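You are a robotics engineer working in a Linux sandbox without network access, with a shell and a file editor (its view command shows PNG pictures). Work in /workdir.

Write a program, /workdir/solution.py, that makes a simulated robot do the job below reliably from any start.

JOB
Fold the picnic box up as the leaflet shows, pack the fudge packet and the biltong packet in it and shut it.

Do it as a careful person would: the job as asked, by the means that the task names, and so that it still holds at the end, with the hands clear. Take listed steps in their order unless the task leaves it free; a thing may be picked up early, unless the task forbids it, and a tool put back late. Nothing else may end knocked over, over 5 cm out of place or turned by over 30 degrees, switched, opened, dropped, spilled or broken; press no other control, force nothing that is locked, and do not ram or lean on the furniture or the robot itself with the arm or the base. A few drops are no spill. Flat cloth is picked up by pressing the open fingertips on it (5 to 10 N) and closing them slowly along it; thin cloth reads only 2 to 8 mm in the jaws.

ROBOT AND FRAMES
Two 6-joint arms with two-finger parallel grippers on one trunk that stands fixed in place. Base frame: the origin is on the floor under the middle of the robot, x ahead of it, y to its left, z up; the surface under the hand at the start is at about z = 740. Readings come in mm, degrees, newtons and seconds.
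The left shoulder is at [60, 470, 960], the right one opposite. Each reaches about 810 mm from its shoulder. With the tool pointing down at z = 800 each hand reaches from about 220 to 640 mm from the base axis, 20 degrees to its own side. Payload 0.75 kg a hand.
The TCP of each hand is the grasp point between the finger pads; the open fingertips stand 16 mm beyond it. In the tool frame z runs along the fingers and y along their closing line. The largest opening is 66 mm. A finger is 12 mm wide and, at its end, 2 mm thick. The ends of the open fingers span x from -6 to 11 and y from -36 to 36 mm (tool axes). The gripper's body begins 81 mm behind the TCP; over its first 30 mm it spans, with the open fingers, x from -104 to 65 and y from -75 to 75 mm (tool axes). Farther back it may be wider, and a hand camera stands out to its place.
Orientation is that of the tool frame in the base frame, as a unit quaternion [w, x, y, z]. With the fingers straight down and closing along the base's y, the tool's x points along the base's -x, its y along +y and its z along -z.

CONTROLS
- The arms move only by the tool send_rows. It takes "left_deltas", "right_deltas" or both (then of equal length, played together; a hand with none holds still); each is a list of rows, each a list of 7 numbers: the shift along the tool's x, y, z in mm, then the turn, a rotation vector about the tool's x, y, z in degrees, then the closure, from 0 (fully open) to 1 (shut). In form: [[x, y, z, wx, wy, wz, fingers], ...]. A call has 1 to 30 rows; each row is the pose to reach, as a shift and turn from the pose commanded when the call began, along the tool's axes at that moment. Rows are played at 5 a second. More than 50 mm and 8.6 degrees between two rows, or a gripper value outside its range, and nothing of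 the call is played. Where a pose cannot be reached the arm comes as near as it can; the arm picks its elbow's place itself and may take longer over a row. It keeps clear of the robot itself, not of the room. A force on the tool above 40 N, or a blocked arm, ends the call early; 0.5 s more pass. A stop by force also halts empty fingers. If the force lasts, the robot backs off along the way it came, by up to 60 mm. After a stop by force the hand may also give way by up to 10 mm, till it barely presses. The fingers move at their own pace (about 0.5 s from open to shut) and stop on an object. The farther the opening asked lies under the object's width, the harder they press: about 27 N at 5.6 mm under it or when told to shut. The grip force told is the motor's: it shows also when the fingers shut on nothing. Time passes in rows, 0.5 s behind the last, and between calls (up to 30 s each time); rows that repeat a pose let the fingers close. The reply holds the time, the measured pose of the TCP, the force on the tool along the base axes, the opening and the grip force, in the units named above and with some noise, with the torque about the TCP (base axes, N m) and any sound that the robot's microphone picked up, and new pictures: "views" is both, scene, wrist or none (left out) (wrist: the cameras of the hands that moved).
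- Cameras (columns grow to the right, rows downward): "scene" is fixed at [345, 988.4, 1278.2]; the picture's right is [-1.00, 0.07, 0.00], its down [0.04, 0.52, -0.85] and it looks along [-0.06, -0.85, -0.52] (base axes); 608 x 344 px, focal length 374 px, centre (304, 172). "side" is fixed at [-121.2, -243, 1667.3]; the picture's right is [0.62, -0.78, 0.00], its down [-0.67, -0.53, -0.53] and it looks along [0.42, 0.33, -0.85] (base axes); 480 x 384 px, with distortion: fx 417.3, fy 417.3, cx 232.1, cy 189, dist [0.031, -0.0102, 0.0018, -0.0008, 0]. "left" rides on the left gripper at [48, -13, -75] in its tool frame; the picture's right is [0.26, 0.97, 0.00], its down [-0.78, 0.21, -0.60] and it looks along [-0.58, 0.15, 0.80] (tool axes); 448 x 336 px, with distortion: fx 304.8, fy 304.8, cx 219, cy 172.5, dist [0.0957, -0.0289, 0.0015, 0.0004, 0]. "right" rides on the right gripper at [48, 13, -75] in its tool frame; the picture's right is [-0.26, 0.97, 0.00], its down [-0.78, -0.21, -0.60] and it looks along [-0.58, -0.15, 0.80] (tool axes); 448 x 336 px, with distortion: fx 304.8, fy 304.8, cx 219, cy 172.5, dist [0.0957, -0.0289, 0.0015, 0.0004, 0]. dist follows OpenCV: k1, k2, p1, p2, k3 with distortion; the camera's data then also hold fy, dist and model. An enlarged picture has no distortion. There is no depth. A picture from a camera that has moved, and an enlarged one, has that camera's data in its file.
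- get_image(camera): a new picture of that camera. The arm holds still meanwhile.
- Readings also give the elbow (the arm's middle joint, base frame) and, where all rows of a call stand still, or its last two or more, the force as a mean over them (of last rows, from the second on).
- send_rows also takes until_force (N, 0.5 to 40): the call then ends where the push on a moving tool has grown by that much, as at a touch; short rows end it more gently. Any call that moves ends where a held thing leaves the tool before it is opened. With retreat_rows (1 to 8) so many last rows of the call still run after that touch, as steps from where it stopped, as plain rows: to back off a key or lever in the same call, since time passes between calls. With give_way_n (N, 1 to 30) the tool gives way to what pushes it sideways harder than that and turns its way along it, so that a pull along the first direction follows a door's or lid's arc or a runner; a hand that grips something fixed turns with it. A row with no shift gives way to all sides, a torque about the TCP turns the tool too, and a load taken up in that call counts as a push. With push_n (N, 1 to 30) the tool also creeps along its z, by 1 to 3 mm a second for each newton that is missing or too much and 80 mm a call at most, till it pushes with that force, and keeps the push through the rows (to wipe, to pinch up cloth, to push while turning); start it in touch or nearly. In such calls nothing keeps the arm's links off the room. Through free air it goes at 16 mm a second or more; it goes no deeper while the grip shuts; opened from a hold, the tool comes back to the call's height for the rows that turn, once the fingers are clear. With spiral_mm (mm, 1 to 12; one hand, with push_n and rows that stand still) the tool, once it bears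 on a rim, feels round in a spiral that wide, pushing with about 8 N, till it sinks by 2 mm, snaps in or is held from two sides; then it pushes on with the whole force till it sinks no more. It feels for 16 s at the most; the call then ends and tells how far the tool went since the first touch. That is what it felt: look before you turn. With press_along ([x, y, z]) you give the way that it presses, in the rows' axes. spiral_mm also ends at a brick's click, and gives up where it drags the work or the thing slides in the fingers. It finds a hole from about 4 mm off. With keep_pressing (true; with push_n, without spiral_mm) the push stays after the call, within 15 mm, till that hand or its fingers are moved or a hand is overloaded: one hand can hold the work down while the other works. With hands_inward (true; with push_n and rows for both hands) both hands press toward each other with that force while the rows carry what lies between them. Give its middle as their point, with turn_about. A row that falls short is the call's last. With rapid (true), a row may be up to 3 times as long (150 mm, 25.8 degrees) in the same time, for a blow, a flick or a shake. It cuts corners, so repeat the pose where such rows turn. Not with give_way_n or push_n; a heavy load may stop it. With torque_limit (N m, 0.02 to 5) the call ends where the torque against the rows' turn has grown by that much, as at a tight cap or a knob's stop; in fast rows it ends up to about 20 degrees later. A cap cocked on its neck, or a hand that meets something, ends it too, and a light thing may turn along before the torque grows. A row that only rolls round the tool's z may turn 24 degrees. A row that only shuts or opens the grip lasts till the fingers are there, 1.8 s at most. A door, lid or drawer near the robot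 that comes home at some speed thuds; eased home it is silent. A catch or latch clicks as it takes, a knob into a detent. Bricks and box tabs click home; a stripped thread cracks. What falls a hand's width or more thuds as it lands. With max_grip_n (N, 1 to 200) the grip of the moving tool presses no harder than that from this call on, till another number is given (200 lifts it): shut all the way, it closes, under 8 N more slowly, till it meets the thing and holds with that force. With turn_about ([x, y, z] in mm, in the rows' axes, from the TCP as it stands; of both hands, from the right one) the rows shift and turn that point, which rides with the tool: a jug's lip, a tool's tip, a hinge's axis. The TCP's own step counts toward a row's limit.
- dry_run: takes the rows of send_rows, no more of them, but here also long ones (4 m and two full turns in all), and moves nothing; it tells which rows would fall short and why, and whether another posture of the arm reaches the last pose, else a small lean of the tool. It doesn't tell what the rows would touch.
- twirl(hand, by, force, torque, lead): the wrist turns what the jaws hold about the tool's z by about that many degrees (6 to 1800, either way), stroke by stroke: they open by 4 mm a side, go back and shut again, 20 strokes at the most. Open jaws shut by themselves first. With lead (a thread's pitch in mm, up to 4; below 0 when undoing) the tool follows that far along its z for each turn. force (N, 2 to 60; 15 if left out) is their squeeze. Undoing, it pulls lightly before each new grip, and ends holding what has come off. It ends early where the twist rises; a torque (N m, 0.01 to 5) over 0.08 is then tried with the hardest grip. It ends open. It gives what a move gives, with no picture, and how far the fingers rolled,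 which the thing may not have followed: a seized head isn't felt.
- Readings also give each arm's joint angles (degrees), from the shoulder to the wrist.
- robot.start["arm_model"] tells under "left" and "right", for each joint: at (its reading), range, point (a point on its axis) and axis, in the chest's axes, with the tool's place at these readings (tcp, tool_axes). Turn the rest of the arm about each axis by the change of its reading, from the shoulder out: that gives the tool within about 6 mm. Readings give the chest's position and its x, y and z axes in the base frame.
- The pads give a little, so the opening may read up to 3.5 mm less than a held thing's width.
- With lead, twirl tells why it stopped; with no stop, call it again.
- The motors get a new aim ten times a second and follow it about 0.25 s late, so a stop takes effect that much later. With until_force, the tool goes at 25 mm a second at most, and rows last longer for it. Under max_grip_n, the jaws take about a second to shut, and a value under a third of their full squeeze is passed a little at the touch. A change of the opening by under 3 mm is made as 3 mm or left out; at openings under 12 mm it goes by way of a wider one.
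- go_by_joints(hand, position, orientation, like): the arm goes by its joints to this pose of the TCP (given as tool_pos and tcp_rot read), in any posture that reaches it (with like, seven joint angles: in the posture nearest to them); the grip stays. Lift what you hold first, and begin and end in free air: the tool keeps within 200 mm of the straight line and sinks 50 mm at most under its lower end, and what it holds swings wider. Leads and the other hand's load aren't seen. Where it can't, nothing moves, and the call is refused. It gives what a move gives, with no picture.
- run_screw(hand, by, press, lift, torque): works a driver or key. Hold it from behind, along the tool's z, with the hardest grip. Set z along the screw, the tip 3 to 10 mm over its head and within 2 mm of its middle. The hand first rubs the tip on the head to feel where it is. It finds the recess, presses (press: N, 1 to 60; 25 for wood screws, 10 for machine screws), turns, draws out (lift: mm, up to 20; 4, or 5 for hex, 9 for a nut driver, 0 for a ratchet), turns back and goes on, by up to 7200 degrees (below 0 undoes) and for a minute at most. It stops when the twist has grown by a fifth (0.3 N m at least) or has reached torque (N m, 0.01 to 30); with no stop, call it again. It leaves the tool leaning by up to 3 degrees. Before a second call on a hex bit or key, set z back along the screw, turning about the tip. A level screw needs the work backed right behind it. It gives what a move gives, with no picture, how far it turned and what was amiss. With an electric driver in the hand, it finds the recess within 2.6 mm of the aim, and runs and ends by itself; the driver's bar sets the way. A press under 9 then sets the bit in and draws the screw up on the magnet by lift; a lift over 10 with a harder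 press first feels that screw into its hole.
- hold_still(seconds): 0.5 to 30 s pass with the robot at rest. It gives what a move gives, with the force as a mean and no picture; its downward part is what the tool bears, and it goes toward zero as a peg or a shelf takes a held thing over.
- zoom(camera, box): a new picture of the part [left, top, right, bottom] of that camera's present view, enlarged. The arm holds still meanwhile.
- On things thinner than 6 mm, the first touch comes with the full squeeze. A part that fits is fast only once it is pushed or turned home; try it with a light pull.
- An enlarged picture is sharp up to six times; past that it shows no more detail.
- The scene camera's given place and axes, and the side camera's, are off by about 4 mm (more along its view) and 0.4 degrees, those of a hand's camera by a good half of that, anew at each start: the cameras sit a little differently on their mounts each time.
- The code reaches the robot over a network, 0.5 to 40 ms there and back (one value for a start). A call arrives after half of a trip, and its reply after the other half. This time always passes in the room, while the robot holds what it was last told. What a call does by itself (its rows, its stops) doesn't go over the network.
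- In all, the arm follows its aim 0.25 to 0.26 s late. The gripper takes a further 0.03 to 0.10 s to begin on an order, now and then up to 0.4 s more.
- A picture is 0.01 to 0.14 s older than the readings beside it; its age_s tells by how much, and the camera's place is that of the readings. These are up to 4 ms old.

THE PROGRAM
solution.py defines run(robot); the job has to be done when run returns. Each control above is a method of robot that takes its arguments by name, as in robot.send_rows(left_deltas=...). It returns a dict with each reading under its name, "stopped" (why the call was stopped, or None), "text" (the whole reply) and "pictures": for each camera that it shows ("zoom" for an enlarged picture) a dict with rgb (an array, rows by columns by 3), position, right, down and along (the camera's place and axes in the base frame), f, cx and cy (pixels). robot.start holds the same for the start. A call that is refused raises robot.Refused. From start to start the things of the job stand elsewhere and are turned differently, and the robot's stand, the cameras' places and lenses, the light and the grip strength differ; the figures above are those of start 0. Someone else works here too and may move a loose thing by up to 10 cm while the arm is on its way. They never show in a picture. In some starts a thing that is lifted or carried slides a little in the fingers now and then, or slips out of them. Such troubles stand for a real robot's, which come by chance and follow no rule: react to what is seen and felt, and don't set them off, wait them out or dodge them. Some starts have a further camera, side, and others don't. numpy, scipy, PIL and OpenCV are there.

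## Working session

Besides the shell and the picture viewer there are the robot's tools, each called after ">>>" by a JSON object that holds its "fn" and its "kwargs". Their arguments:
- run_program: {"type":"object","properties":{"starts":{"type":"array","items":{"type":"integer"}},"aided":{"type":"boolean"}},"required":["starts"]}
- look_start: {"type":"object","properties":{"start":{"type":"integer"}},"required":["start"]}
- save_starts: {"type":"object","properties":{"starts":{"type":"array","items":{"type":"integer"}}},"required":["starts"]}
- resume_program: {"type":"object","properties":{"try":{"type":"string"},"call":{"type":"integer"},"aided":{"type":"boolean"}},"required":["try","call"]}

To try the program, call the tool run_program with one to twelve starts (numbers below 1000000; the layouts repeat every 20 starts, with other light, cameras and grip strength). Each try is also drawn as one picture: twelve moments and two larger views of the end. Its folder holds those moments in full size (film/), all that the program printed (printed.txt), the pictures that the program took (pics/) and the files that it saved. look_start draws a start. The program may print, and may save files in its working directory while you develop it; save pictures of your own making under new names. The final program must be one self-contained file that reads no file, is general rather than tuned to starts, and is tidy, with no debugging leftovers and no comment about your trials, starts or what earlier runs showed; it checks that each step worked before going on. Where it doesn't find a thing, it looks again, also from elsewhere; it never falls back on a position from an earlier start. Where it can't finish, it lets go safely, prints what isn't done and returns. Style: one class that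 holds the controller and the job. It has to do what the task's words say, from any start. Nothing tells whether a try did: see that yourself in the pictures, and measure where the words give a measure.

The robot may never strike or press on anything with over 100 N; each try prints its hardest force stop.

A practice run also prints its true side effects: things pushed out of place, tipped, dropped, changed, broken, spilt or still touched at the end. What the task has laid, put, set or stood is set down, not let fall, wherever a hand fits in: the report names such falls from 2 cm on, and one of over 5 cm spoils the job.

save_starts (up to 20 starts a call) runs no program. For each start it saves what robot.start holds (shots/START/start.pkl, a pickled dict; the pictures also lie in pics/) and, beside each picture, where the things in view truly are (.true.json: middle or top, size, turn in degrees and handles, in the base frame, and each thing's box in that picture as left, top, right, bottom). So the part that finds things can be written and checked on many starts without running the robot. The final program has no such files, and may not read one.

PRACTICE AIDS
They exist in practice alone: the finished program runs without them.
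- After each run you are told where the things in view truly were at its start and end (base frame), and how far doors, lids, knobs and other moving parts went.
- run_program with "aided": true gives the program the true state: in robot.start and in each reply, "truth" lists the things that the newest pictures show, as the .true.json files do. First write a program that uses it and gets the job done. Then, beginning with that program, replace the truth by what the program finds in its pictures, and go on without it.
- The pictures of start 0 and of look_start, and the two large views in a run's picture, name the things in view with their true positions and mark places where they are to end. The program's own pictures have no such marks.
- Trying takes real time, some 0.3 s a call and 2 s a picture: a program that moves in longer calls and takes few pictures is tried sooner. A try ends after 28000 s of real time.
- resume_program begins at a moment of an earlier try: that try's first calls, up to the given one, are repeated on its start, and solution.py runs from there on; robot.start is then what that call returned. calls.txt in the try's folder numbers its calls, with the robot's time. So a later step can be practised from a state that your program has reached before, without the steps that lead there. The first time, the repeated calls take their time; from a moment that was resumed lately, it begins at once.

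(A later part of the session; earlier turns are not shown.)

>>> {"fn": "resume_program", "kwargs": {"try": "046_start12", "call": 355, "aided": true}}

```text
start 12: the program ran to its end; ended at 616 s after 64 calls; force stops 0; side effects: none; picture: runs/048_start12/film.png
truly, at the start (base frame, mm): picnic box middle [375.0, 124.0, 741.0], turned 8.0 degrees; fudge packet middle [304.0, -193.0, 751.0], turned -94.0 degrees; picnic box inside top [375.0, 126.0, 743.0], turned 8.0 degrees; biltong packet middle [424.0, -258.0, 751.0], turned 177.0 degrees; picnic box left side middle [263.0, 109.0, 741.0], turned to 0.0 degrees (shut 90.0, open 0.0); picnic box front wall middle [391.0, 7.0, 741.0], turned to -0.0 degrees (shut 90.0, open 0.0); picnic box left front ear middle [279.0, -7.0, 741.0], turned to -0.0 degrees (shut 90.0, open 0.0); picnic box wall top middle [395.0, -22.0, 741.0], turned to -0.0 degrees (shut 90.0, open 0.0); picnic box inner wall middle [399.0, -52.0, 741.0], turned to -0.0 degrees (shut 90.0, open 0.0); picnic box right side middle [487.0, 140.0, 741.0], turned to 0.0 degrees (shut 90.0, open 0.0); picnic box back wall middle [359.0, 242.0, 741.0], turned to -0.0 degrees (shut 90.0, open 0.0); picnic box right front ear middle [503.0, 23.0, 741.0], turned to -0.0 degrees (shut 90.0, open 0.0); picnic box left back ear middle [247.0, 225.0, 741.0], turned to 0.0 degrees (shut 90.0, open 0.0); picnic box right back ear middle [471.0, 256.0, 741.0], turned to 0.0 degrees (shut 90.0, open 0.0); picnic box lid middle [344.0, 354.0, 741.0], turned to 0.0 degrees (shut 90.0, open 0.0); soap mould leaflet middle [676.0, -126.0, 873.0], turned 90.0 degrees
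truly, at the end (base frame, mm): picnic box middle [378.0, -85.0, 741.0], turned -1.0 degrees; fudge packet middle [347.0, -87.0, 754.0], turned -90.0 degrees; picnic box inside top [378.0, -84.0, 743.0], turned -1.0 degrees; biltong packet middle [411.0, -84.0, 754.0], turned 90.0 degrees; picnic box wall top middle [377.0, -174.0, 795.0], turned to 80.5 degrees (shut 90.0, open 0.0); picnic box inner wall middle [377.0, -170.0, 769.0], turned to 98.6 degrees (shut 90.0, open 0.0); picnic box lid flap middle [377.0, -166.0, 768.0], turned to 87.2 degrees (shut 90.0, open 0.0); picnic box front wall middle [377.0, -177.0, 768.0], turned to 89.6 degrees (shut 90.0, open 0.0); picnic box lid middle [378.0, -79.0, 792.0], turned to 92.8 degrees (shut 90.0, open 0.0); picnic box right lid wing middle [457.0, -83.0, 772.0], turned to 98.9 degrees (shut 90.0, open 0.0); picnic box left lid wing middle [299.0, -81.0, 772.0], turned to 98.8 degrees (shut 90.0, open 0.0); picnic box right side middle [464.0, -86.0, 768.0], turned to 91.2 degrees (shut 90.0, open 0.0); picnic box left side middle [292.0, -84.0, 768.0], turned to 90.2 degrees (shut 90.0, open 0.0); picnic box back wall middle [379.0, 7.0, 768.0], turned to 88.7 degrees (shut 90.0, open 0.0); picnic box right back ear middle [436.0, -3.0, 767.0], turned to 100.1 degrees (shut 90.0, open 0.0); picnic box left back ear middle [322.0, 0.0, 768.0], turned to 96.0 degrees (shut 90.0, open 0.0)
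truly, parts that move: picnic box left side turns from 90 (shut) to 0 (open) degrees: 0 at the start, 0 to 90.2 on the way, 90.2 at the end; picnic box front wall turns from 90 (shut) to 0 (open) degrees: -0 at the start, -0 to 89.6 on the way, 89.6 at the end; picnic box left front ear turns from 90 (shut) to 0 (open) degrees: -0 at the start, -0 to 89.6 on the way, 89.6 at the end; picnic box wall top turns from 90 (shut) to 0 (open) degrees: -0 at the start, -0 to 80.5 on the way, 80.5 at the end; picnic box inner wall turns from 90 (shut) to 0 (open) degrees: -0 at the start, -0 to 98.7 on the way, 98.6 at the end; picnic box right side turns from 90 (shut) to 0 (open) degrees: 0 at the start, 0 to 91.2 on the way, 91.2 at the end; picnic box back wall turns from 90 (shut) to 0 (open) degrees: -0 at the start, -0 to 90.7 on the way, 88.7 at the end; picnic box right front ear turns from 90 (shut) to 0 (open) degrees: -0 at the start, -0 to 90 on the way, 90 at the end
```

```bash
cd /workdir; dev/show 4 0.65
```

```text
   stroke from 0.0 to 40: off -12.7 gf 6.6 0.0 tip [-104.5  247.8   30.1]
[364] lift t=522.6 ls:90 fw:90 wt:80 iw:99 rs:91 lbe:96 rbe:103 rlw:99 llw:2 lf:65 [376.0, -84.0, 741.0] 0.0 0
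   stroke from 2.5 to 40: off 1.4 gf 7.2 2.7 tip [-118.5  244.2   25. ]
[369] lift t=529.1 ls:90 fw:90 wt:80 iw:99 rs:91 lbe:96 rbe:103 rlw:99 llw:13 lf:65 [376.0, -84.0, 741.0] 0.0 0
   stroke from 13.2 to 60: off -3.7 gf 4.8 3.0 tip [-102.  247.   30.]
[375] over 170 t=539.9 ls:90 fw:90 wt:80 iw:99 rs:91 lbe:96 rbe:103 rlw:99 llw:172 lf:65 [376.0, -84.0, 742.0] 0.0 0
    left +y [-47.6 247.8   9. ] -y [-33.1 247.9  10.1] F [-7.4  2.9 16.8] T [-4. 25. -2.] gap 14.5 gf 2.5 dq [-0.   0.3 -0.5 -0.8  0.2  1.2]
[378] left lid wing t=543.3 ls:90 fw:90 wt:80 iw:99 rs:91 lbe:96 rbe:103 rlw:99 llw:99 lf:65 [376.0, -84.0, 741.0] 0.0 0
[385] rest t=555.5 ls:90 fw:90 wt:80 iw:99 rs:91 rfe:90 rbe:103 l:3 rlw:99 llw:99 lf:65 [376.0, -84.0, 741.0] 0.0 0
[392] under t=563.8 ls:90 fw:90 wt:80 iw:99 rs:91 rfe:90 lbe:96 rbe:103 l:3 rlw:99 llw:99 lf:65 [376.0, -83.0, 741.0] 0.0 0
[394] up t=568.6 ls:90 fw:90 wt:80 iw:99 rs:91 bw:77 lbe:96 rbe:103 l:21 rlw:99 llw:99 lf:66 [378.0, -85.0, 741.0] 0.0 0
[396] ajar t=571.5 ls:90 fw:90 wt:80 iw:99 rs:91 bw:91 lbe:96 rbe:103 l:64 rlw:99 llw:99 lf:66 [378.0, -85.0, 741.0] 0.0 0
    left +y [-0.7 93.5 28.7] -y [-0.3 52.  75.9] F [ 0.1  1.9 -0.3] T [-14.   3.  -7.] gap 62.9 gf 0.1 dq [ 0.2  0.1 -0.2 -0.1  0.4  0.5]
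[399] off t=574.5 ls:90 fw:90 wt:80 iw:99 rs:91 bw:91 lbe:96 rbe:103 l:63 rlw:99 llw:99 lf:66 [379.0, -85.0, 741.0] 0.0 0
[402] on lid t=579.0 ls:90 fw:90 wt:80 iw:99 rs:91 bw:91 lbe:96 rbe:103 l:63 rlw:99 llw:99 lf:66 [379.0, -85.0, 741.0] 0.0 0
[405] pinched t=582.8 ls:90 fw:90 wt:80 iw:99 rs:91 bw:90 lbe:96 rbe:103 l:70 rlw:99 llw:99 lf:121 [378.0, -85.0, 741.0] 0.0 0
    right +y [  2.9 -31.7 109. ] -y [  2.7 -65.4  83.1] F [ 0.5 -1.5  2.5] T [-9. -1. -4.] gap 42.5 gf 0.6 dq [ 0.6 -0.2 -0.3 -0.2 -0.1  0.7]
[407] in t=584.5 ls:90 fw:90 wt:80 iw:99 rs:91 bw:90 lbe:96 rbe:103 l:81 rlw:99 llw:99 lf:116 [378.0, -85.0, 741.0] -1.0 0
    right +y [  1.5 -41.7  75.7] -y [  1.4 -75.4  60.5] F [-1.3 -3.2  2.3] T [ 9.1 -5.9 -2. ] gap 37.0 gf 2.9 dq [ 0.5  0.1 -0.6 -1.   0.4  0.6]
[410] pressed t=587.4 ls:90 fw:90 wt:80 iw:99 rs:91 bw:91 lbe:96 rbe:100 l:92 rlw:99 llw:99 lf:89 [378.0, -85.0, 741.0] -1.0 0
    right +y [ -1.6 -42.8  51.1] -y [  -2.  -106.4   51.7] F [-1.9 -1.5  1.9] T [0.9 8.  1. ] gap 63.6 gf 0.1 dq [-0.2 -0.3 -0.5  0.5  0.4 -0.8]
[415] shut t=595.1 ls:90 fw:90 wt:80 iw:99 rs:91 bw:89 lbe:96 rbe:100 l:93 rlw:99 llw:99 lf:87 [378.0, -85.0, 741.0] -1.0 0
[416] end t=595.1 ls:90 fw:90 wt:80 iw:99 rs:91 bw:89 lbe:96 rbe:100 l:93 rlw:99 llw:99 lf:87 [378.0, -85.0, 741.0] -1.0 0
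[417] end t=595.1 ls:90 fw:90 lfe:90 wt:80 iw:99 rs:91 bw:89 lbe:96 rbe:100 l:93 rlw:99 llw:99 lf:87 [378.0, -85.0, 741.0] -1.0 0
[419] later t=615.7 ls:90 fw:90 wt:80 iw:99 rs:91 bw:89 lbe:96 rbe:100 l:93 rlw:99 llw:99 lf:87 [378.0, -85.0, 741.0] -1.0 0
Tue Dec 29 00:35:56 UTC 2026
```

View /workdir/dev/m.png

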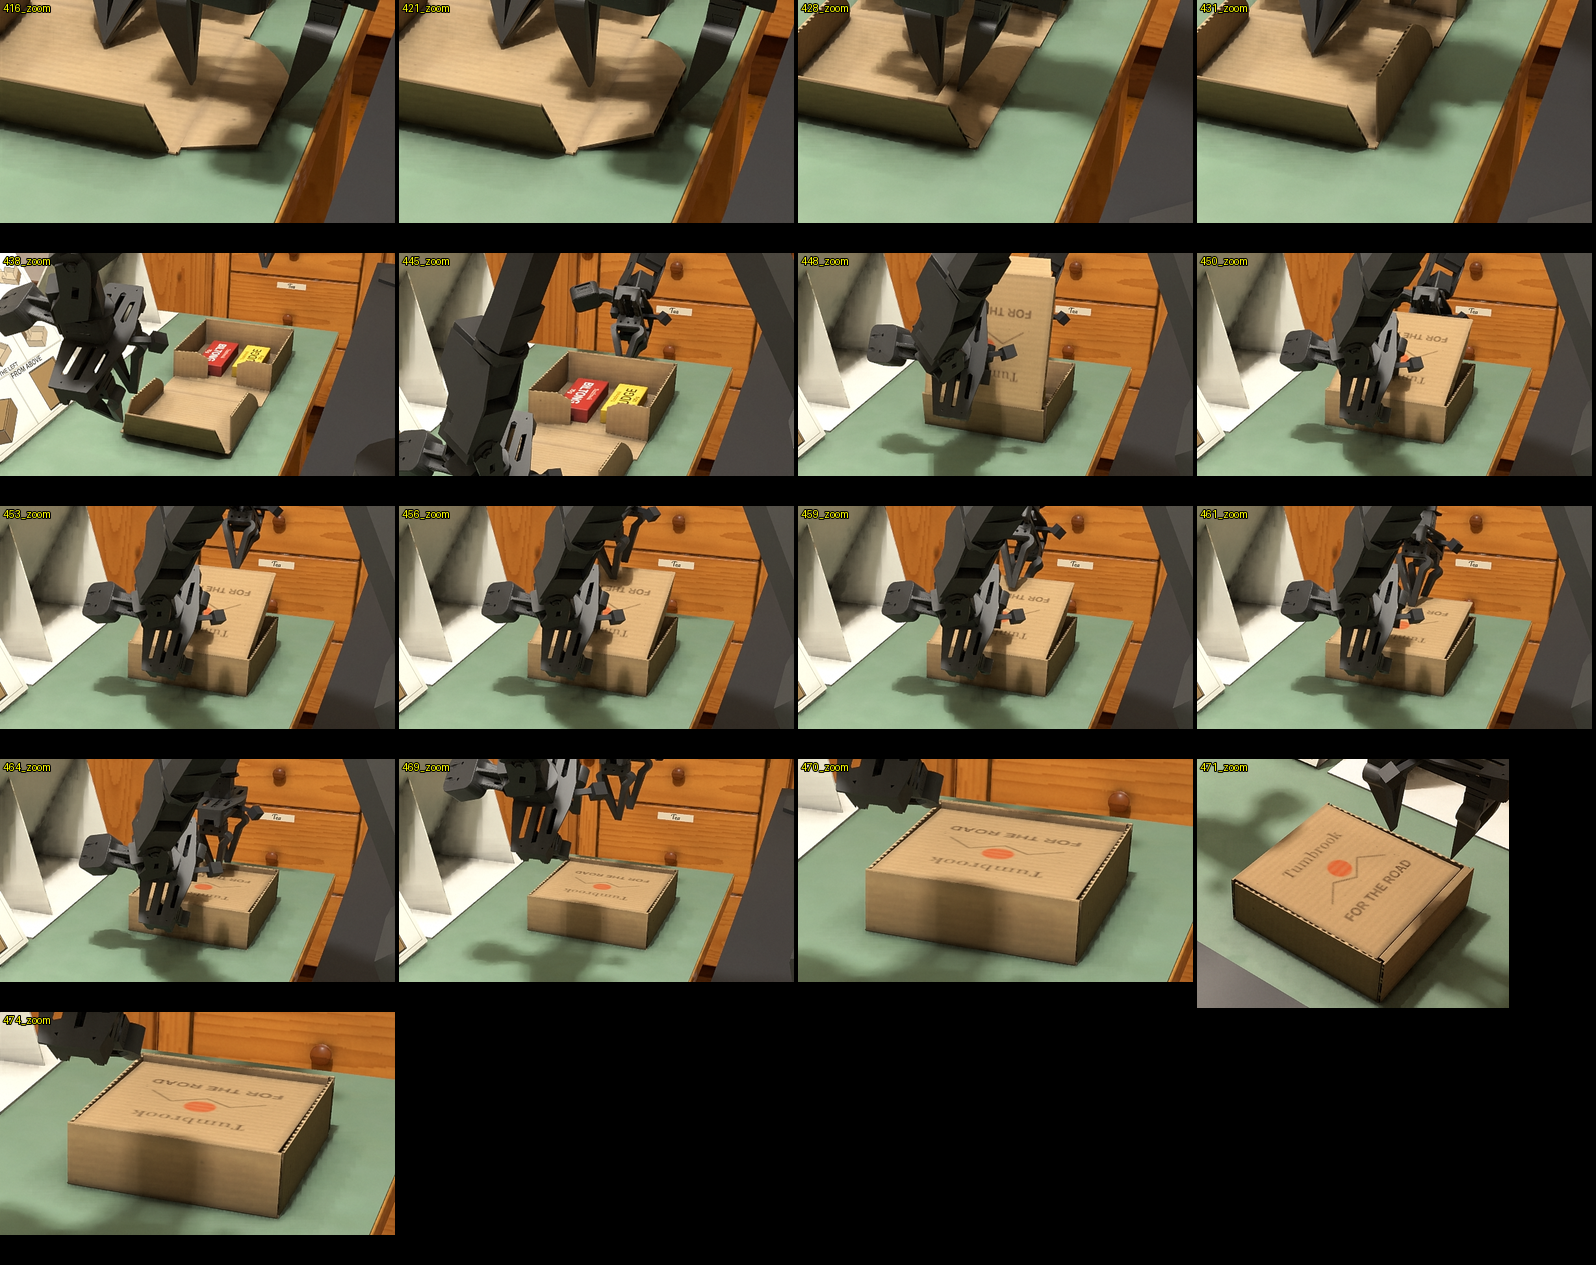

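```bash
cd /workdir; python3 dev/lay.py; python3 - <<'E'
import cv2,numpy as np
rows=[]
for s0 in range(0,20,4):
    rows.append(np.hstack([cv2.resize(cv2.imread(f'shots/{s}/pics/000_{h}.png'),(224,168),interpolation=cv2.INTER_AREA) for s in range(s0,s0+4) for h in ('left','right')]))
cv2.imwrite('dev/m2.png',np.vstack(rows))
import pickle
d=pickle.load(open('shots/3/start.pkl','rb')); print(d.keys()); print({k:(v if k!='rgb' else v.shape) for k,v in d['pictures']['left'].items()}); print(d['arm_model']); print(d['text'][:300] if 'text' in d else '')
E
```

```text
0 [320.0, 197.0] -6.0  fudg [229.0, -144.0] -96.0 bilt [352.0, -195.0] 99.0 ['scene', 'right', 'left', 'side'] [('soap mould leaflet', [576.0, -126.0])] [455.2, 333.7, 1013.4] [338.1, -99.1, 973.6]
1 [281.0, 186.0] 19.0  fudg [292.0, -224.0] 102.0 bilt [397.0, -139.0] -61.0 ['scene', 'right', 'left', 'side'] [('soap mould leaflet', [576.0, -126.0])] [328.1, 131.5, 1040.2] [334.6, -112.5, 1039.6]
2 [382.0, 243.0] 18.0  fudg [344.0, -33.0] -106.0 bilt [508.0, -43.0] -108.0 ['scene', 'right', 'left', 'side'] [] [429.5, 310.2, 1046.0] [350.1, -34.3, 1005.6]
3 [364.0, 154.0] 9.0  fudg [314.0, -134.0] -92.0 bilt [428.0, -137.0] -129.0 ['scene', 'right', 'left', 'side'] [] [424.8, 290.7, 983.1] [340.6, -88.5, 1010.2]
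4 [372.0, 127.0] -5.0  fudg [306.0, -151.0] -95.0 bilt [425.0, -211.0] 67.0 ['scene', 'right', 'left', 'side'] [] [389.6, 148.9, 942.8] [318.0, -153.8, 1027.5]
5 [385.0, 211.0] -1.0  fudg [255.0, -66.0] -107.0 bilt [418.0, -70.0] 179.0 ['scene', 'right', 'left', 'side'] [] [386.8, 373.9, 1019.1] [349.4, -40.2, 1017.7]
6 [373.0, 155.0] -4.0  fudg [315.0, -164.0] -99.0 bilt [429.0, -187.0] 46.0 ['scene', 'right', 'left', 'side'] [] [412.1, 252.7, 971.4] [336.7, -104.7, 1024.4]
7 [311.0, 183.0] 21.0  fudg [271.0, -107.0] 130.0 bilt [422.0, -116.0] -23.0 ['scene', 'right', 'left', 'side'] [('soap mould leaflet', [626.0, -76.0])] [453.2, 347.1, 996.6] [340.0, -92.9, 992.5]
8 [259.0, 76.0] 12.0  fudg [234.0, -258.0] -68.0 bilt [379.0, -287.0] -66.0 ['scene', 'right', 'left', 'side'] [] [342.3, 87.2, 966.9] [351.5, -297.7, 1039.2]
9 [361.0, 187.0] 13.0  fudg [318.0, -131.0] -92.0 bilt [416.0, -178.0] -120.0 ['scene', 'right', 'left', 'side'] [] [404.7, 203.9, 969.3] [269.3, -103.4, 1057.3]
10 [367.0, 135.0] -14.0  fudg [364.0, -205.0] -103.0 bilt [491.0, -265.0] -20.0 ['scene', 'right', 'left', 'side'] [] [334.1, 115.0, 997.6] [325.9, -135.3, 986.0]
11 [354.0, 186.0] 4.0  fudg [262.0, -77.0] -112.0 bilt [377.0, -180.0] 68.0 ['scene', 'right', 'left', 'side'] [] [397.4, 259.2, 989.9] [274.1, -90.9, 1068.5]
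12 [375.0, 124.0] 8.0  fudg [304.0, -193.0] -94.0 bilt [424.0, -258.0] 177.0 ['scene', 'right', 'left', 'side'] [('soap mould leaflet', [676.0, -126.0])] [342.6, 81.9, 967.8] [418.5, -258.4, 1018.0]
13 [371.0, 88.0] -17.0  fudg [321.0, -250.0] -107.0 bilt [411.0, -328.0] 89.0 ['scene', 'right', 'left', 'side'] [] [338.1, 103.8, 1042.6] [361.5, -210.0, 1034.4]
14 [333.0, 95.0] 23.0  fudg [293.0, -279.0] -90.0 bilt [406.0, -270.0] 81.0 ['scene', 'right', 'left', 'side'] [('soap mould leaflet', [626.0, -226.0])] [337.0, 104.8, 990.6] [388.3, -291.8, 1011.7]
15 [336.0, 21.0] 0.0  fudg [317.0, -226.0] -157.0 bilt [338.0, -355.0] -135.0 ['scene', 'right', 'left', 'side'] [('soap mould leaflet', [626.0, -226.0])] [349.3, 49.7, 1016.6] [384.4, -308.3, 1006.4]
16 [378.0, 150.0] 30.0  fudg [401.0, -290.0] 172.0 bilt [443.0, -144.0] -18.0 ['scene', 'right', 'left', 'side'] [] [331.7, 121.3, 1002.6] [334.2, -112.6, 1014.0]
17 [400.0, 122.0] 0.0  fudg [361.0, -174.0] 73.0 bilt [479.0, -295.0] 145.0 ['scene', 'right', 'left', 'side'] [('soap mould leaflet', [726.0, -176.0])] [345.1, 71.7, 1021.1] [451.3, -295.1, 998.0]
18 [363.0, 75.0] 3.0  fudg [327.0, -161.0] 175.0 bilt [460.0, -203.0] 93.0 ['scene', 'right', 'left', 'side'] [('soap mould leaflet', [626.0, -126.0])] [334.8, 112.3, 1020.8] [368.9, -195.4, 1012.3]
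19 [365.0, 109.0] 34.0  fudg [371.0, -221.0] 112.0 bilt [483.0, -143.0] -59.0 ['scene', 'right', 'left', 'side'] [] [320.1, 150.7, 1013.5] [316.2, -157.9, 1070.9]
dict_keys(['stopped', 'text', 'time', 'left_tool_pos', 'left_tcp_rot', 'left_force', 'left_ft_torque', 'left_finger_gap', 'left_grasp_force', 'left_joint angles', 'left_elbow', 'right_tool_pos', 'right_tcp_rot', 'right_force', 'right_ft_torque', 'right_finger_gap', 'right_grasp_force', 'right_joint angles', 'right_elbow', 'chest position', 'chest axes', 'pictures', 'arm_model'])
{'position': array([ 379.3,  278.3, 1058.4]), 'right': array([-0.2533,  0.9674,  0.0126]), 'down': array([0.7873, 0.1985, 0.5837]), 'along': array([ 0.5621,  0.1577, -0.8119]), 'f': 304.8, 'cx': 219.0, 'cy': 172.5, 'fy': 304.8, 'dist': array([ 0.0957, -0.0289,  0.0015,  0.0004,  0.    ]), 'model': 'radial', 'age_s': 0.035, 'rgb': (336, 448, 3)}
{'left': {'at': [26.16, 11.2, 0.0, 90.32, 0.06, 79.69, 26.05], 'range': [[-175.0, 175.0], [-104.0, 70.0], [0.0, 0.0], [2.0, 178.0], [-175.0, 175.0], [-105.0, 126.0], [-175.0, 175.0]], 'point': [[60.0, 470.0, -48.1], [60.0, 470.0, 0.0], [60.0, 470.0, 0.0], [164.7, 418.6, 282.7], [340.6, 332.2, 242.8], [428.6, 289.0, 222.8], [426.5, 289.8, 118.1]], 'axis': [[0.0, 0.0, -1.0], [0.4409, 0.8976, 0.0], [0.0, 0.0, 0.0], [0.4409, 0.8976, 0.0], [-0.8795, 0.432, 0.1997], [0.4407, 0.8977, -0.001], [0.0195, -0.0084, 0.9998]], 'slides': [False, False, False, False, False, False, False], 'tcp': [424.8, 290.6, 23.1], 'tool_axes': [[-0.9998, 0.0009, 0.0187], [0.001, 1.0, 0.0084], [-0.0187, 0.0084, -0.9998]]}, 'right': {'at': [53.62, 24.32, 0.0, 65.46, 0.08, 91.46, 53.29], 'range': [[-175.0, 175.0], [-104.0, 70.0], [0.0, 0.0], [2.0, 178.0], [-175.0, 175.0], [-105.0, 126.0], [-175.0, 175.0]], 'point': [[60.0, -470.0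, -48.0], [60.0, -470.0, 0.0], [60.0, -470.0, 0.0], [165.5, -326.8, 248.9], [284.1, -165.8, 249.6], [343.4, -85.3, 250.0], [341.9, -87.1, 145.3]], 'axis': [[0.0, 0.0, 1.0], [-0.8051, 0.5931, 0.0], [0.0, 0.0, 0.0], [-0.8051, 0.5931, 0.0], [0.5931, 0.8051, 0.0038], [-0.8051, 0.5931, 0.0014], [-0.014, -0.0166, -0.9998]], 'slides': [False, False, False, False, False, False, False], 'tcp': [340.7, -88.6, 50.3], 'tool_axes': [[-0.9999, -0.0049, 0.0133], [-0.0052, 0.9999, -0.0166], [-0.0132, -0.0166, -0.9998]]}}
time: 0.0
left_tool_pos: [424.8, 290.7, 983.1]
left_tcp_rot: [-0.01, 0.001, 1.0, 0.004]
left_force: [-0.5, -0.3, -0.4]
left_ft_torque: [-0.02, 0.0, 0.03]
left_finger_gap: 65.9
left_grasp_force: 0.1
left_joint angles: [26.2, 11.2, 0.0, 90.3, 0.1, 79.7, 26.0]
left_elbow: [165.0, 418.9, 1242.8]
right_t
```

View /workdir/dev/m2.png

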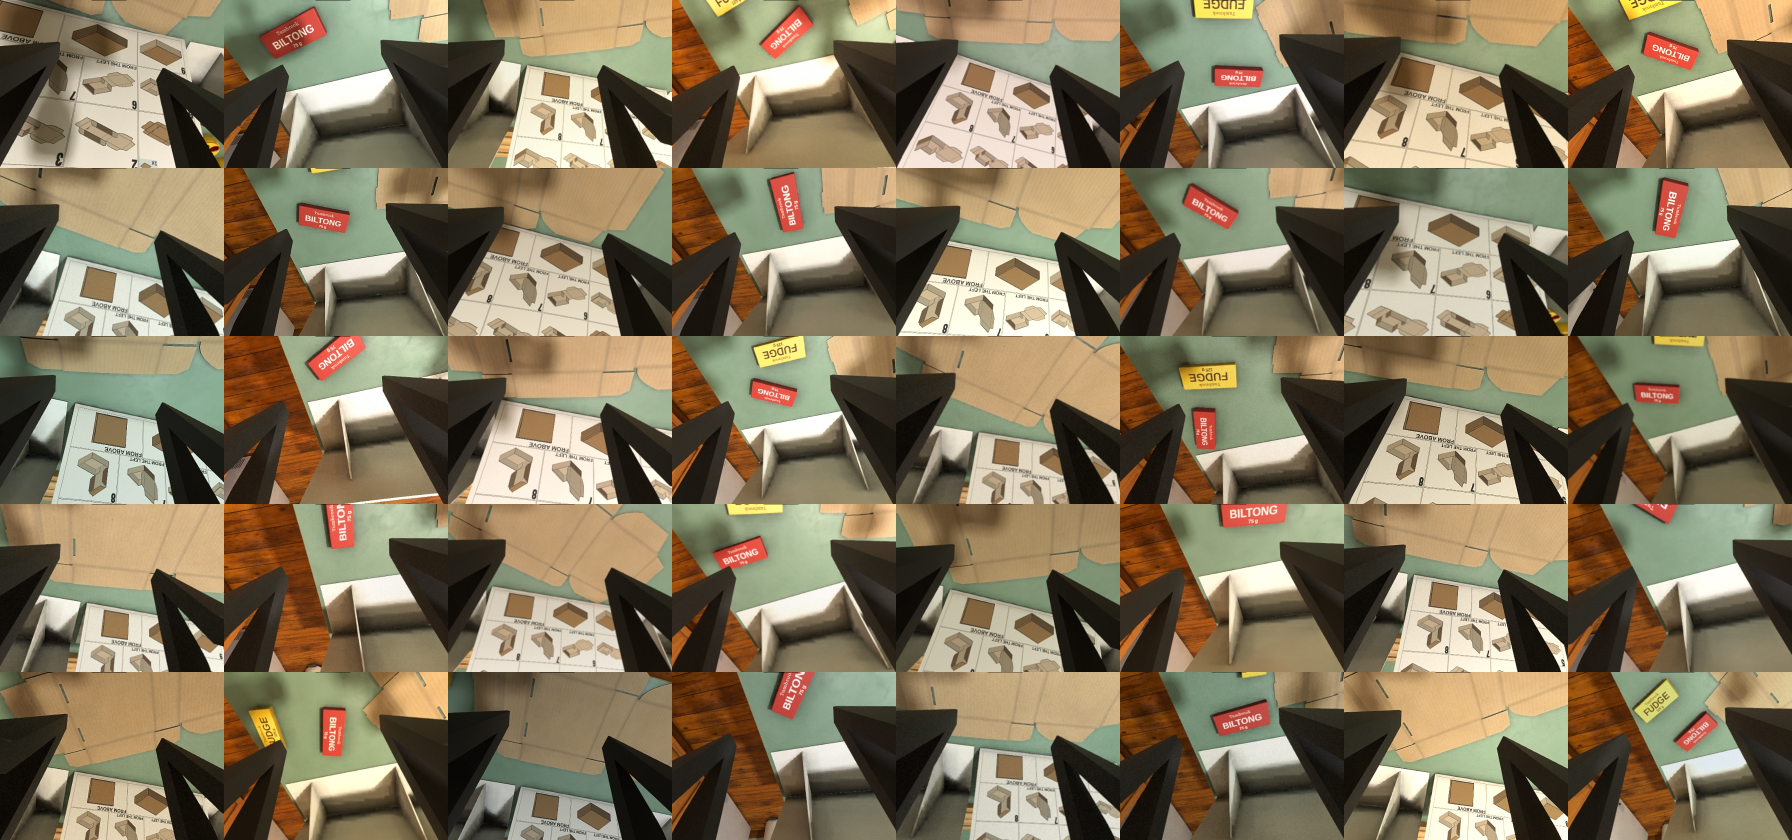

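View /workdir/dev/m.png

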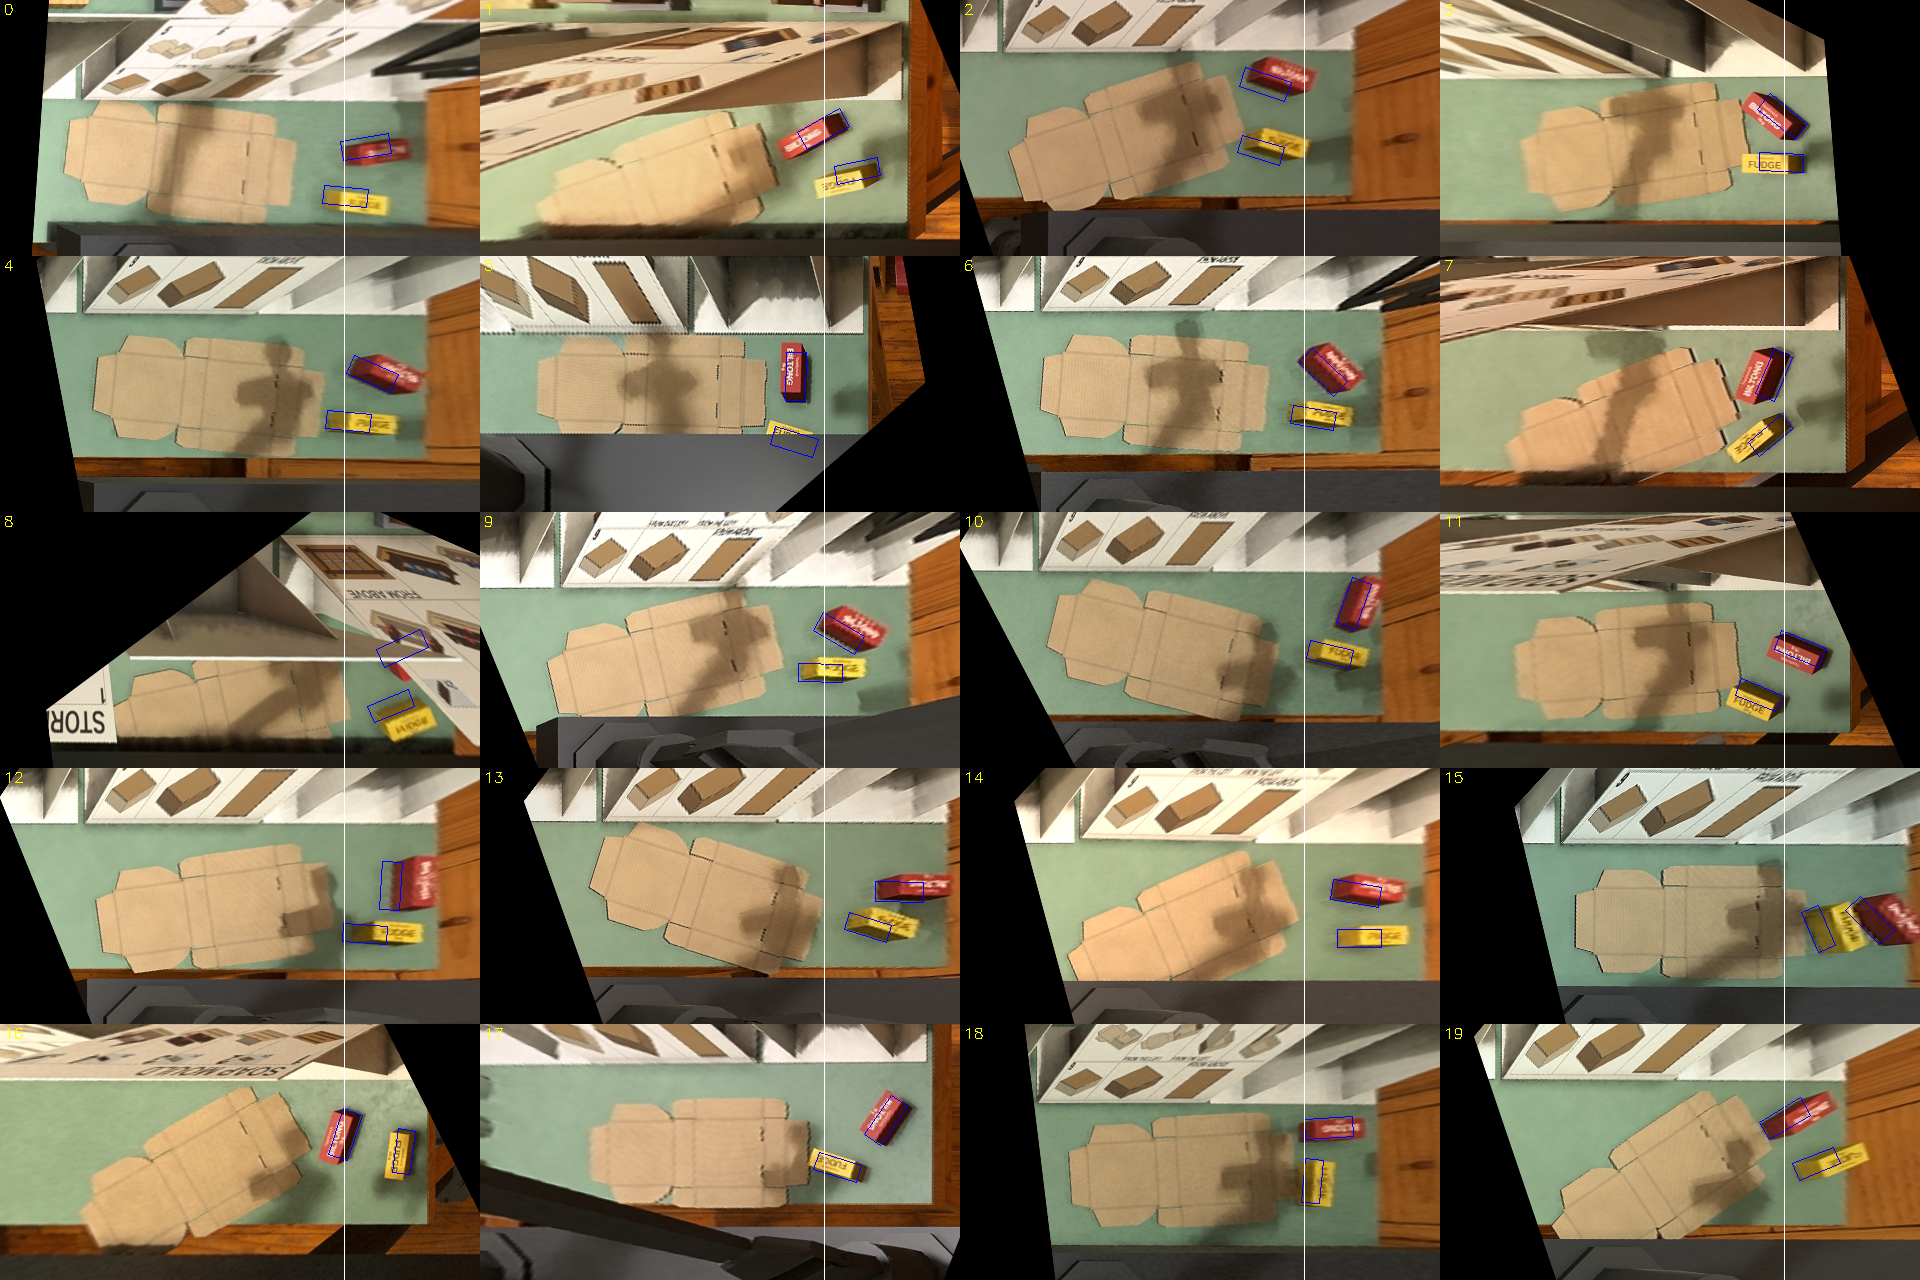

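```bash
cd /workdir; ls; wc -l dev/*.py; cat dev/arm.py
```

```text
__pycache__
dev
pics
runs
shots
solution.py
start0
     1 dev/_st.py
    10 dev/an.py
    99 dev/arm.py
    38 dev/ba.py
    32 dev/cal.py
    23 dev/e1.py
    15 dev/e10.py
    10 dev/e11.py
    25 dev/e12.py
    37 dev/e13.py
    17 dev/e14.py
    45 dev/e15.py
     4 dev/e16.py
    22 dev/e17.py
     4 dev/e18.py
     7 dev/e19.py
    28 dev/e2.py
     8 dev/e20.py
     4 dev/e21.py
    11 dev/e22.py
     2 dev/e23.py
     5 dev/e24.py
    15 dev/e25.py
     4 dev/e26.py
     4 dev/e27.py
     4 dev/e28.py
     4 dev/e29.py
    20 dev/e3.py
     4 dev/e30.py
     4 dev/e31.py
     6 dev/e32.py
    13 dev/e33.py
     3 dev/e34.py
    25 dev/e4.py
    20 dev/e5.py
    18 dev/e6.py
    17 dev/e7.py
    12 dev/e8.py
    10 dev/e9.py
    42 dev/geo.py
    36 dev/kin.py
    20 dev/lay.py
    93 dev/lib.py
    16 dev/mont.py
    23 dev/prim.py
   176 dev/sim.py
   152 dev/st1.py
    30 dev/st2.py
    29 dev/st3.py
    48 dev/st4.py
    65 dev/st5.py
    16 dev/states.py
    11 dev/stiff.py
    12 dev/strk.py
    17 dev/summ.py
    18 dev/t.py
     8 dev/tab.py
     7 dev/tail.py
    91 dev/vis.py
  1540 total
FRIC=A(.3,.68,.3,.1,.2,.3)
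KJ=A(60,265,227,60,45,10.4)*math.pi/180
CALS={18:{'left':[-0.92,0.3,0.54,2.97,0.72,2.5,7.82,-1.54,3.34],'right':[0.32,0.16,-0.12,-1.4,1.39,-0.76,3.86,3.73,-0.08]},
      12:{'left':[-0.97,-0.09,0.81,2.76,-0.12,-2.97,5.78,-2.93,2.96],'right':[-0.55,0.59,-0.46,0.96,2.76,-5.55,7.22,0.15,3.06]}}
def TIP(y=0): return A(2.5,y,16)
Z3=np.zeros(3)
class Hand:
    def __init__(s,c,h,cal):
        s.c,s.h=c,h; s.dq,s.sh=A(*cal[:6]),A(*cal[6:9]); s.dir=np.zeros(6); s.trim=A(0,-.2,.1,0,-.1,0)
        s.q=s.qm(); s.g=c.g[h]; s.load=np.zeros(6); s.F=np.zeros(3)
    def qm(s): return ik(s.h,*s.c.meas(s.h))
    def fk(s,q): p,R=fk(s.h,q+s.dq); return p+s.sh,R
    def ik(s,p,R):
        q=ik(s.h,p-s.sh,R)
        if q is None: raise ValueError(f'{s.h} unreachable {p}')
        q=q-s.dq
        if (q<LIM[:,0]+1).any() or (q>LIM[:,1]-1).any(): raise ValueError(f'{s.h} joint limit {q} at {p}')
        return q
    def pose(s): return s.fk(s.qm())
    def goal(s): return s.fk(s.q)
    def at(s,pt): p,R=s.pose(); return p+R@pt
    def bend(s,q,F,pt):
        if not F.any(): return np.zeros(6)
        p,R,J,_,_=fk(s.h,q+s.dq,True)
        return J.T@np.r_[F,np.cross(R@pt,F)]/1000/KJ
    def line(s,wps,pt=Z3,mm=25,deg=6,dF=5):
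        p0,R0=s.goal(); p0=p0+R0@pt; g=s.g; F0=s.F; out=[]
        for w in wps:
            p,R,g1,F=(list(w)+[None]*3)[:4]
            p=p0 if p is None else p; R=R0 if R is None else R; g=g if g1 is None else g1; F=F0 if F is None else A(*F)
            d=lg(R0.T@R); n=max(1,math.ceil(np.linalg.norm(p-p0)/mm),math.ceil(np.linalg.norm(d)/deg),math.ceil(np.linalg.norm(F-F0)/dF))
            for i in range(1,n+1):
                Ri=R0@rv(d*i/n); q=s.ik(p0+(p-p0)*i/n-Ri@pt,Ri); Fi=F0+(F-F0)*i/n
                out.append((q,g,Fi,s.bend(q,Fi,pt)))
            p0,R0,F0=p,R,F
        return out
    def joint(s,p,R,g=None,pt=Z3):
        q0,q1=s.q,s.ik(p-R@pt,R); n=1; g=s.g if g is None else g
        while True:
            P=[fk(s.h,q0+(q1-q0)*i/n) for i in range(n+1)]
            if all(np.linalg.norm(a[0]-b[0])<=33 and np.linalg.norm(lg(a[1].T@b[1]))<=6.2 for a,b in zip(P,P[1:])): break
            n+=1
        return [(q0+(q1-q0)*i/n,g,Z3,np.zeros(6)) for i in range(1,n+1)]
    def stay(s,g=None): return [(s.q,s.g if g is None else g,s.F,s.load)]
    def rows(s,path):
        out=[]
        for q,g,F,load in path:
            s.dir=np.clip(s.dir+(q+load-s.q-s.load)/0.12,-1,1); s.q,s.g,s.F,s.load=q,g,F,load
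            out.append((*fk(s.h,q+load+s.dir*FRIC+s.trim),g))
        return out
class Two:
    def __init__(s,c,cal):
        s.c=c; s.L=Hand(c,'left',cal['left']); s.R=Hand(c,'right',cal['right']); c.two=s
        if c.RS:
            for a in (s.L,s.R):
                q,g,d,t,F,l=c.RS['two'][a.h]; a.q,a.g,a.dir,a.trim,a.F,a.load=A(*q),g,A(*d),A(*t),A(*F),A(*l)
    def run(s,L=None,R=None,hold=0,**kw):
        r=s.c.play({a.h:a.rows(p+[p[-1]]*hold) for a,p in ((s.L,L),(s.R,R)) if p},**kw)
        for k in r:
            if 'reach' in k or 'short' in k or 'clear' in k: raise RuntimeError(f'{k} {r[k]}')
        if r['stopped']: raise RuntimeError(r['stopped'])
        return r
    def go(s,a,path,**kw): return s.run(**{a.h[0].upper():path},**kw)
    def settle(s,*hands,n=3,tol=1.2,rot=.5):
        for k in range(n):
            paths={}
            for a in hands:
                e=a.q-a.qm(); d=a.goal()[0]-a.pose()[0]
                if np.linalg.norm(d)>tol or np.linalg.norm(lg(a.goal()[1].T@a.pose()[1]))>rot:
                    step=np.where(np.abs(e)>0.08,e*.8,0)
                    a.dir=np.where(step!=0,np.sign(step),a.dir); a.trim=np.clip(a.trim+step,-2,2)
                    paths[a.h[0].upper()]=a.stay()
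            if not paths: break
            s.run(**paths)
    def state(s): return {a.h:(a.q.tolist(),a.g,a.dir.tolist(),a.trim.tolist(),a.F.tolist(),a.load.tolist()) for a in (s.L,s.R)}
class Scene:
    def __init__(s,c,T):
        s.c,s.T=c,T; s.upd()
    def upd(s):
        t=s.c.truth; s.B=A(*t['picnic box']['centre']); s.B[2]=740; yaw=t['picnic box']['yaw']
        ps=[(A(*t[n]['pivot']),v) for n,v in (('front wall',-91.5),('back wall',91.7)) if n in t and t[n]['t']==t['picnic box']['t']]
        if len(ps)==2:
            d=ps[1][0]-ps[0][0]; yaw=(yaw+np.degrees(np.arctan2(-d[0],d[1])))/2
        s.Q=Rz(yaw)
    def W(s,u,v,z): return s.B+s.Q@A(u,v,z)
    def inv(s,p): return s.Q.T@(p-s.B)
    def look(s,tag,cam='scene',at=(0,0,50),w=450):
        c=s.c; c.zoom_at(cam,s.W(*at),w); b=c.truth['picnic box']
        print(f"[{len(c.log)-1+c.call0}] {tag} t={c.r['time']}",' '.join(''.join(w[0] for w in k.split())+f':{v:.0f}' for k,v in c.angles().items() if abs(v)>0.5),b['centre'],b['yaw'],b['tilt'])
    def tip(s,a,pt,tag=''):
        p,R=a.goal(); print(f"   {tag} {a.h} tip {s.inv(a.at(pt))} goal {s.inv(p+R@pt)} F {s.c.force(a.h)} gap {s.c.r[a.h+'_finger_gap']}")
    def tips(s,a,tag=''):
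        g=s.c.r[a.h+'_finger_gap']
        print(f"   {tag} {a.h} +y {s.inv(a.at(TIP(g/2)))} -y {s.inv(a.at(TIP(-g/2)))} F {s.Q.T@s.c.force(a.h)} T {s.Q.T@A(*s.c.r[a.h+'_ft_torque'])*100} gap {g} gf {s.c.r[a.h+'_grasp_force']} dq {a.q-a.qm()}")
def tipzoom(c,h,pt,w=36):
    if globals().get('LOCAL'): a=getattr(c.two,h[0].upper()); c.zoom_at('scene',a.at(pt),w*3); return
    cam=c.cams[h]; Rm=np.array([[.26,.97,0],[-.78,.21,-.6],[-.58,.15,.8]] if h=='left' else [[-.26,.97,0],[-.78,-.21,-.6],[-.58,-.15,.8]])
    d=Rm@(pt-A(48,-13 if h=='left' else 13,-75)); u,v=219+304.8*d[0]/d[2],172.5+304.8*d[1]/d[2]; r=w/2*304.8/d[2]
    c.zoom(h,[u-r,v-r*.75,u+r,v+r*.75])
```

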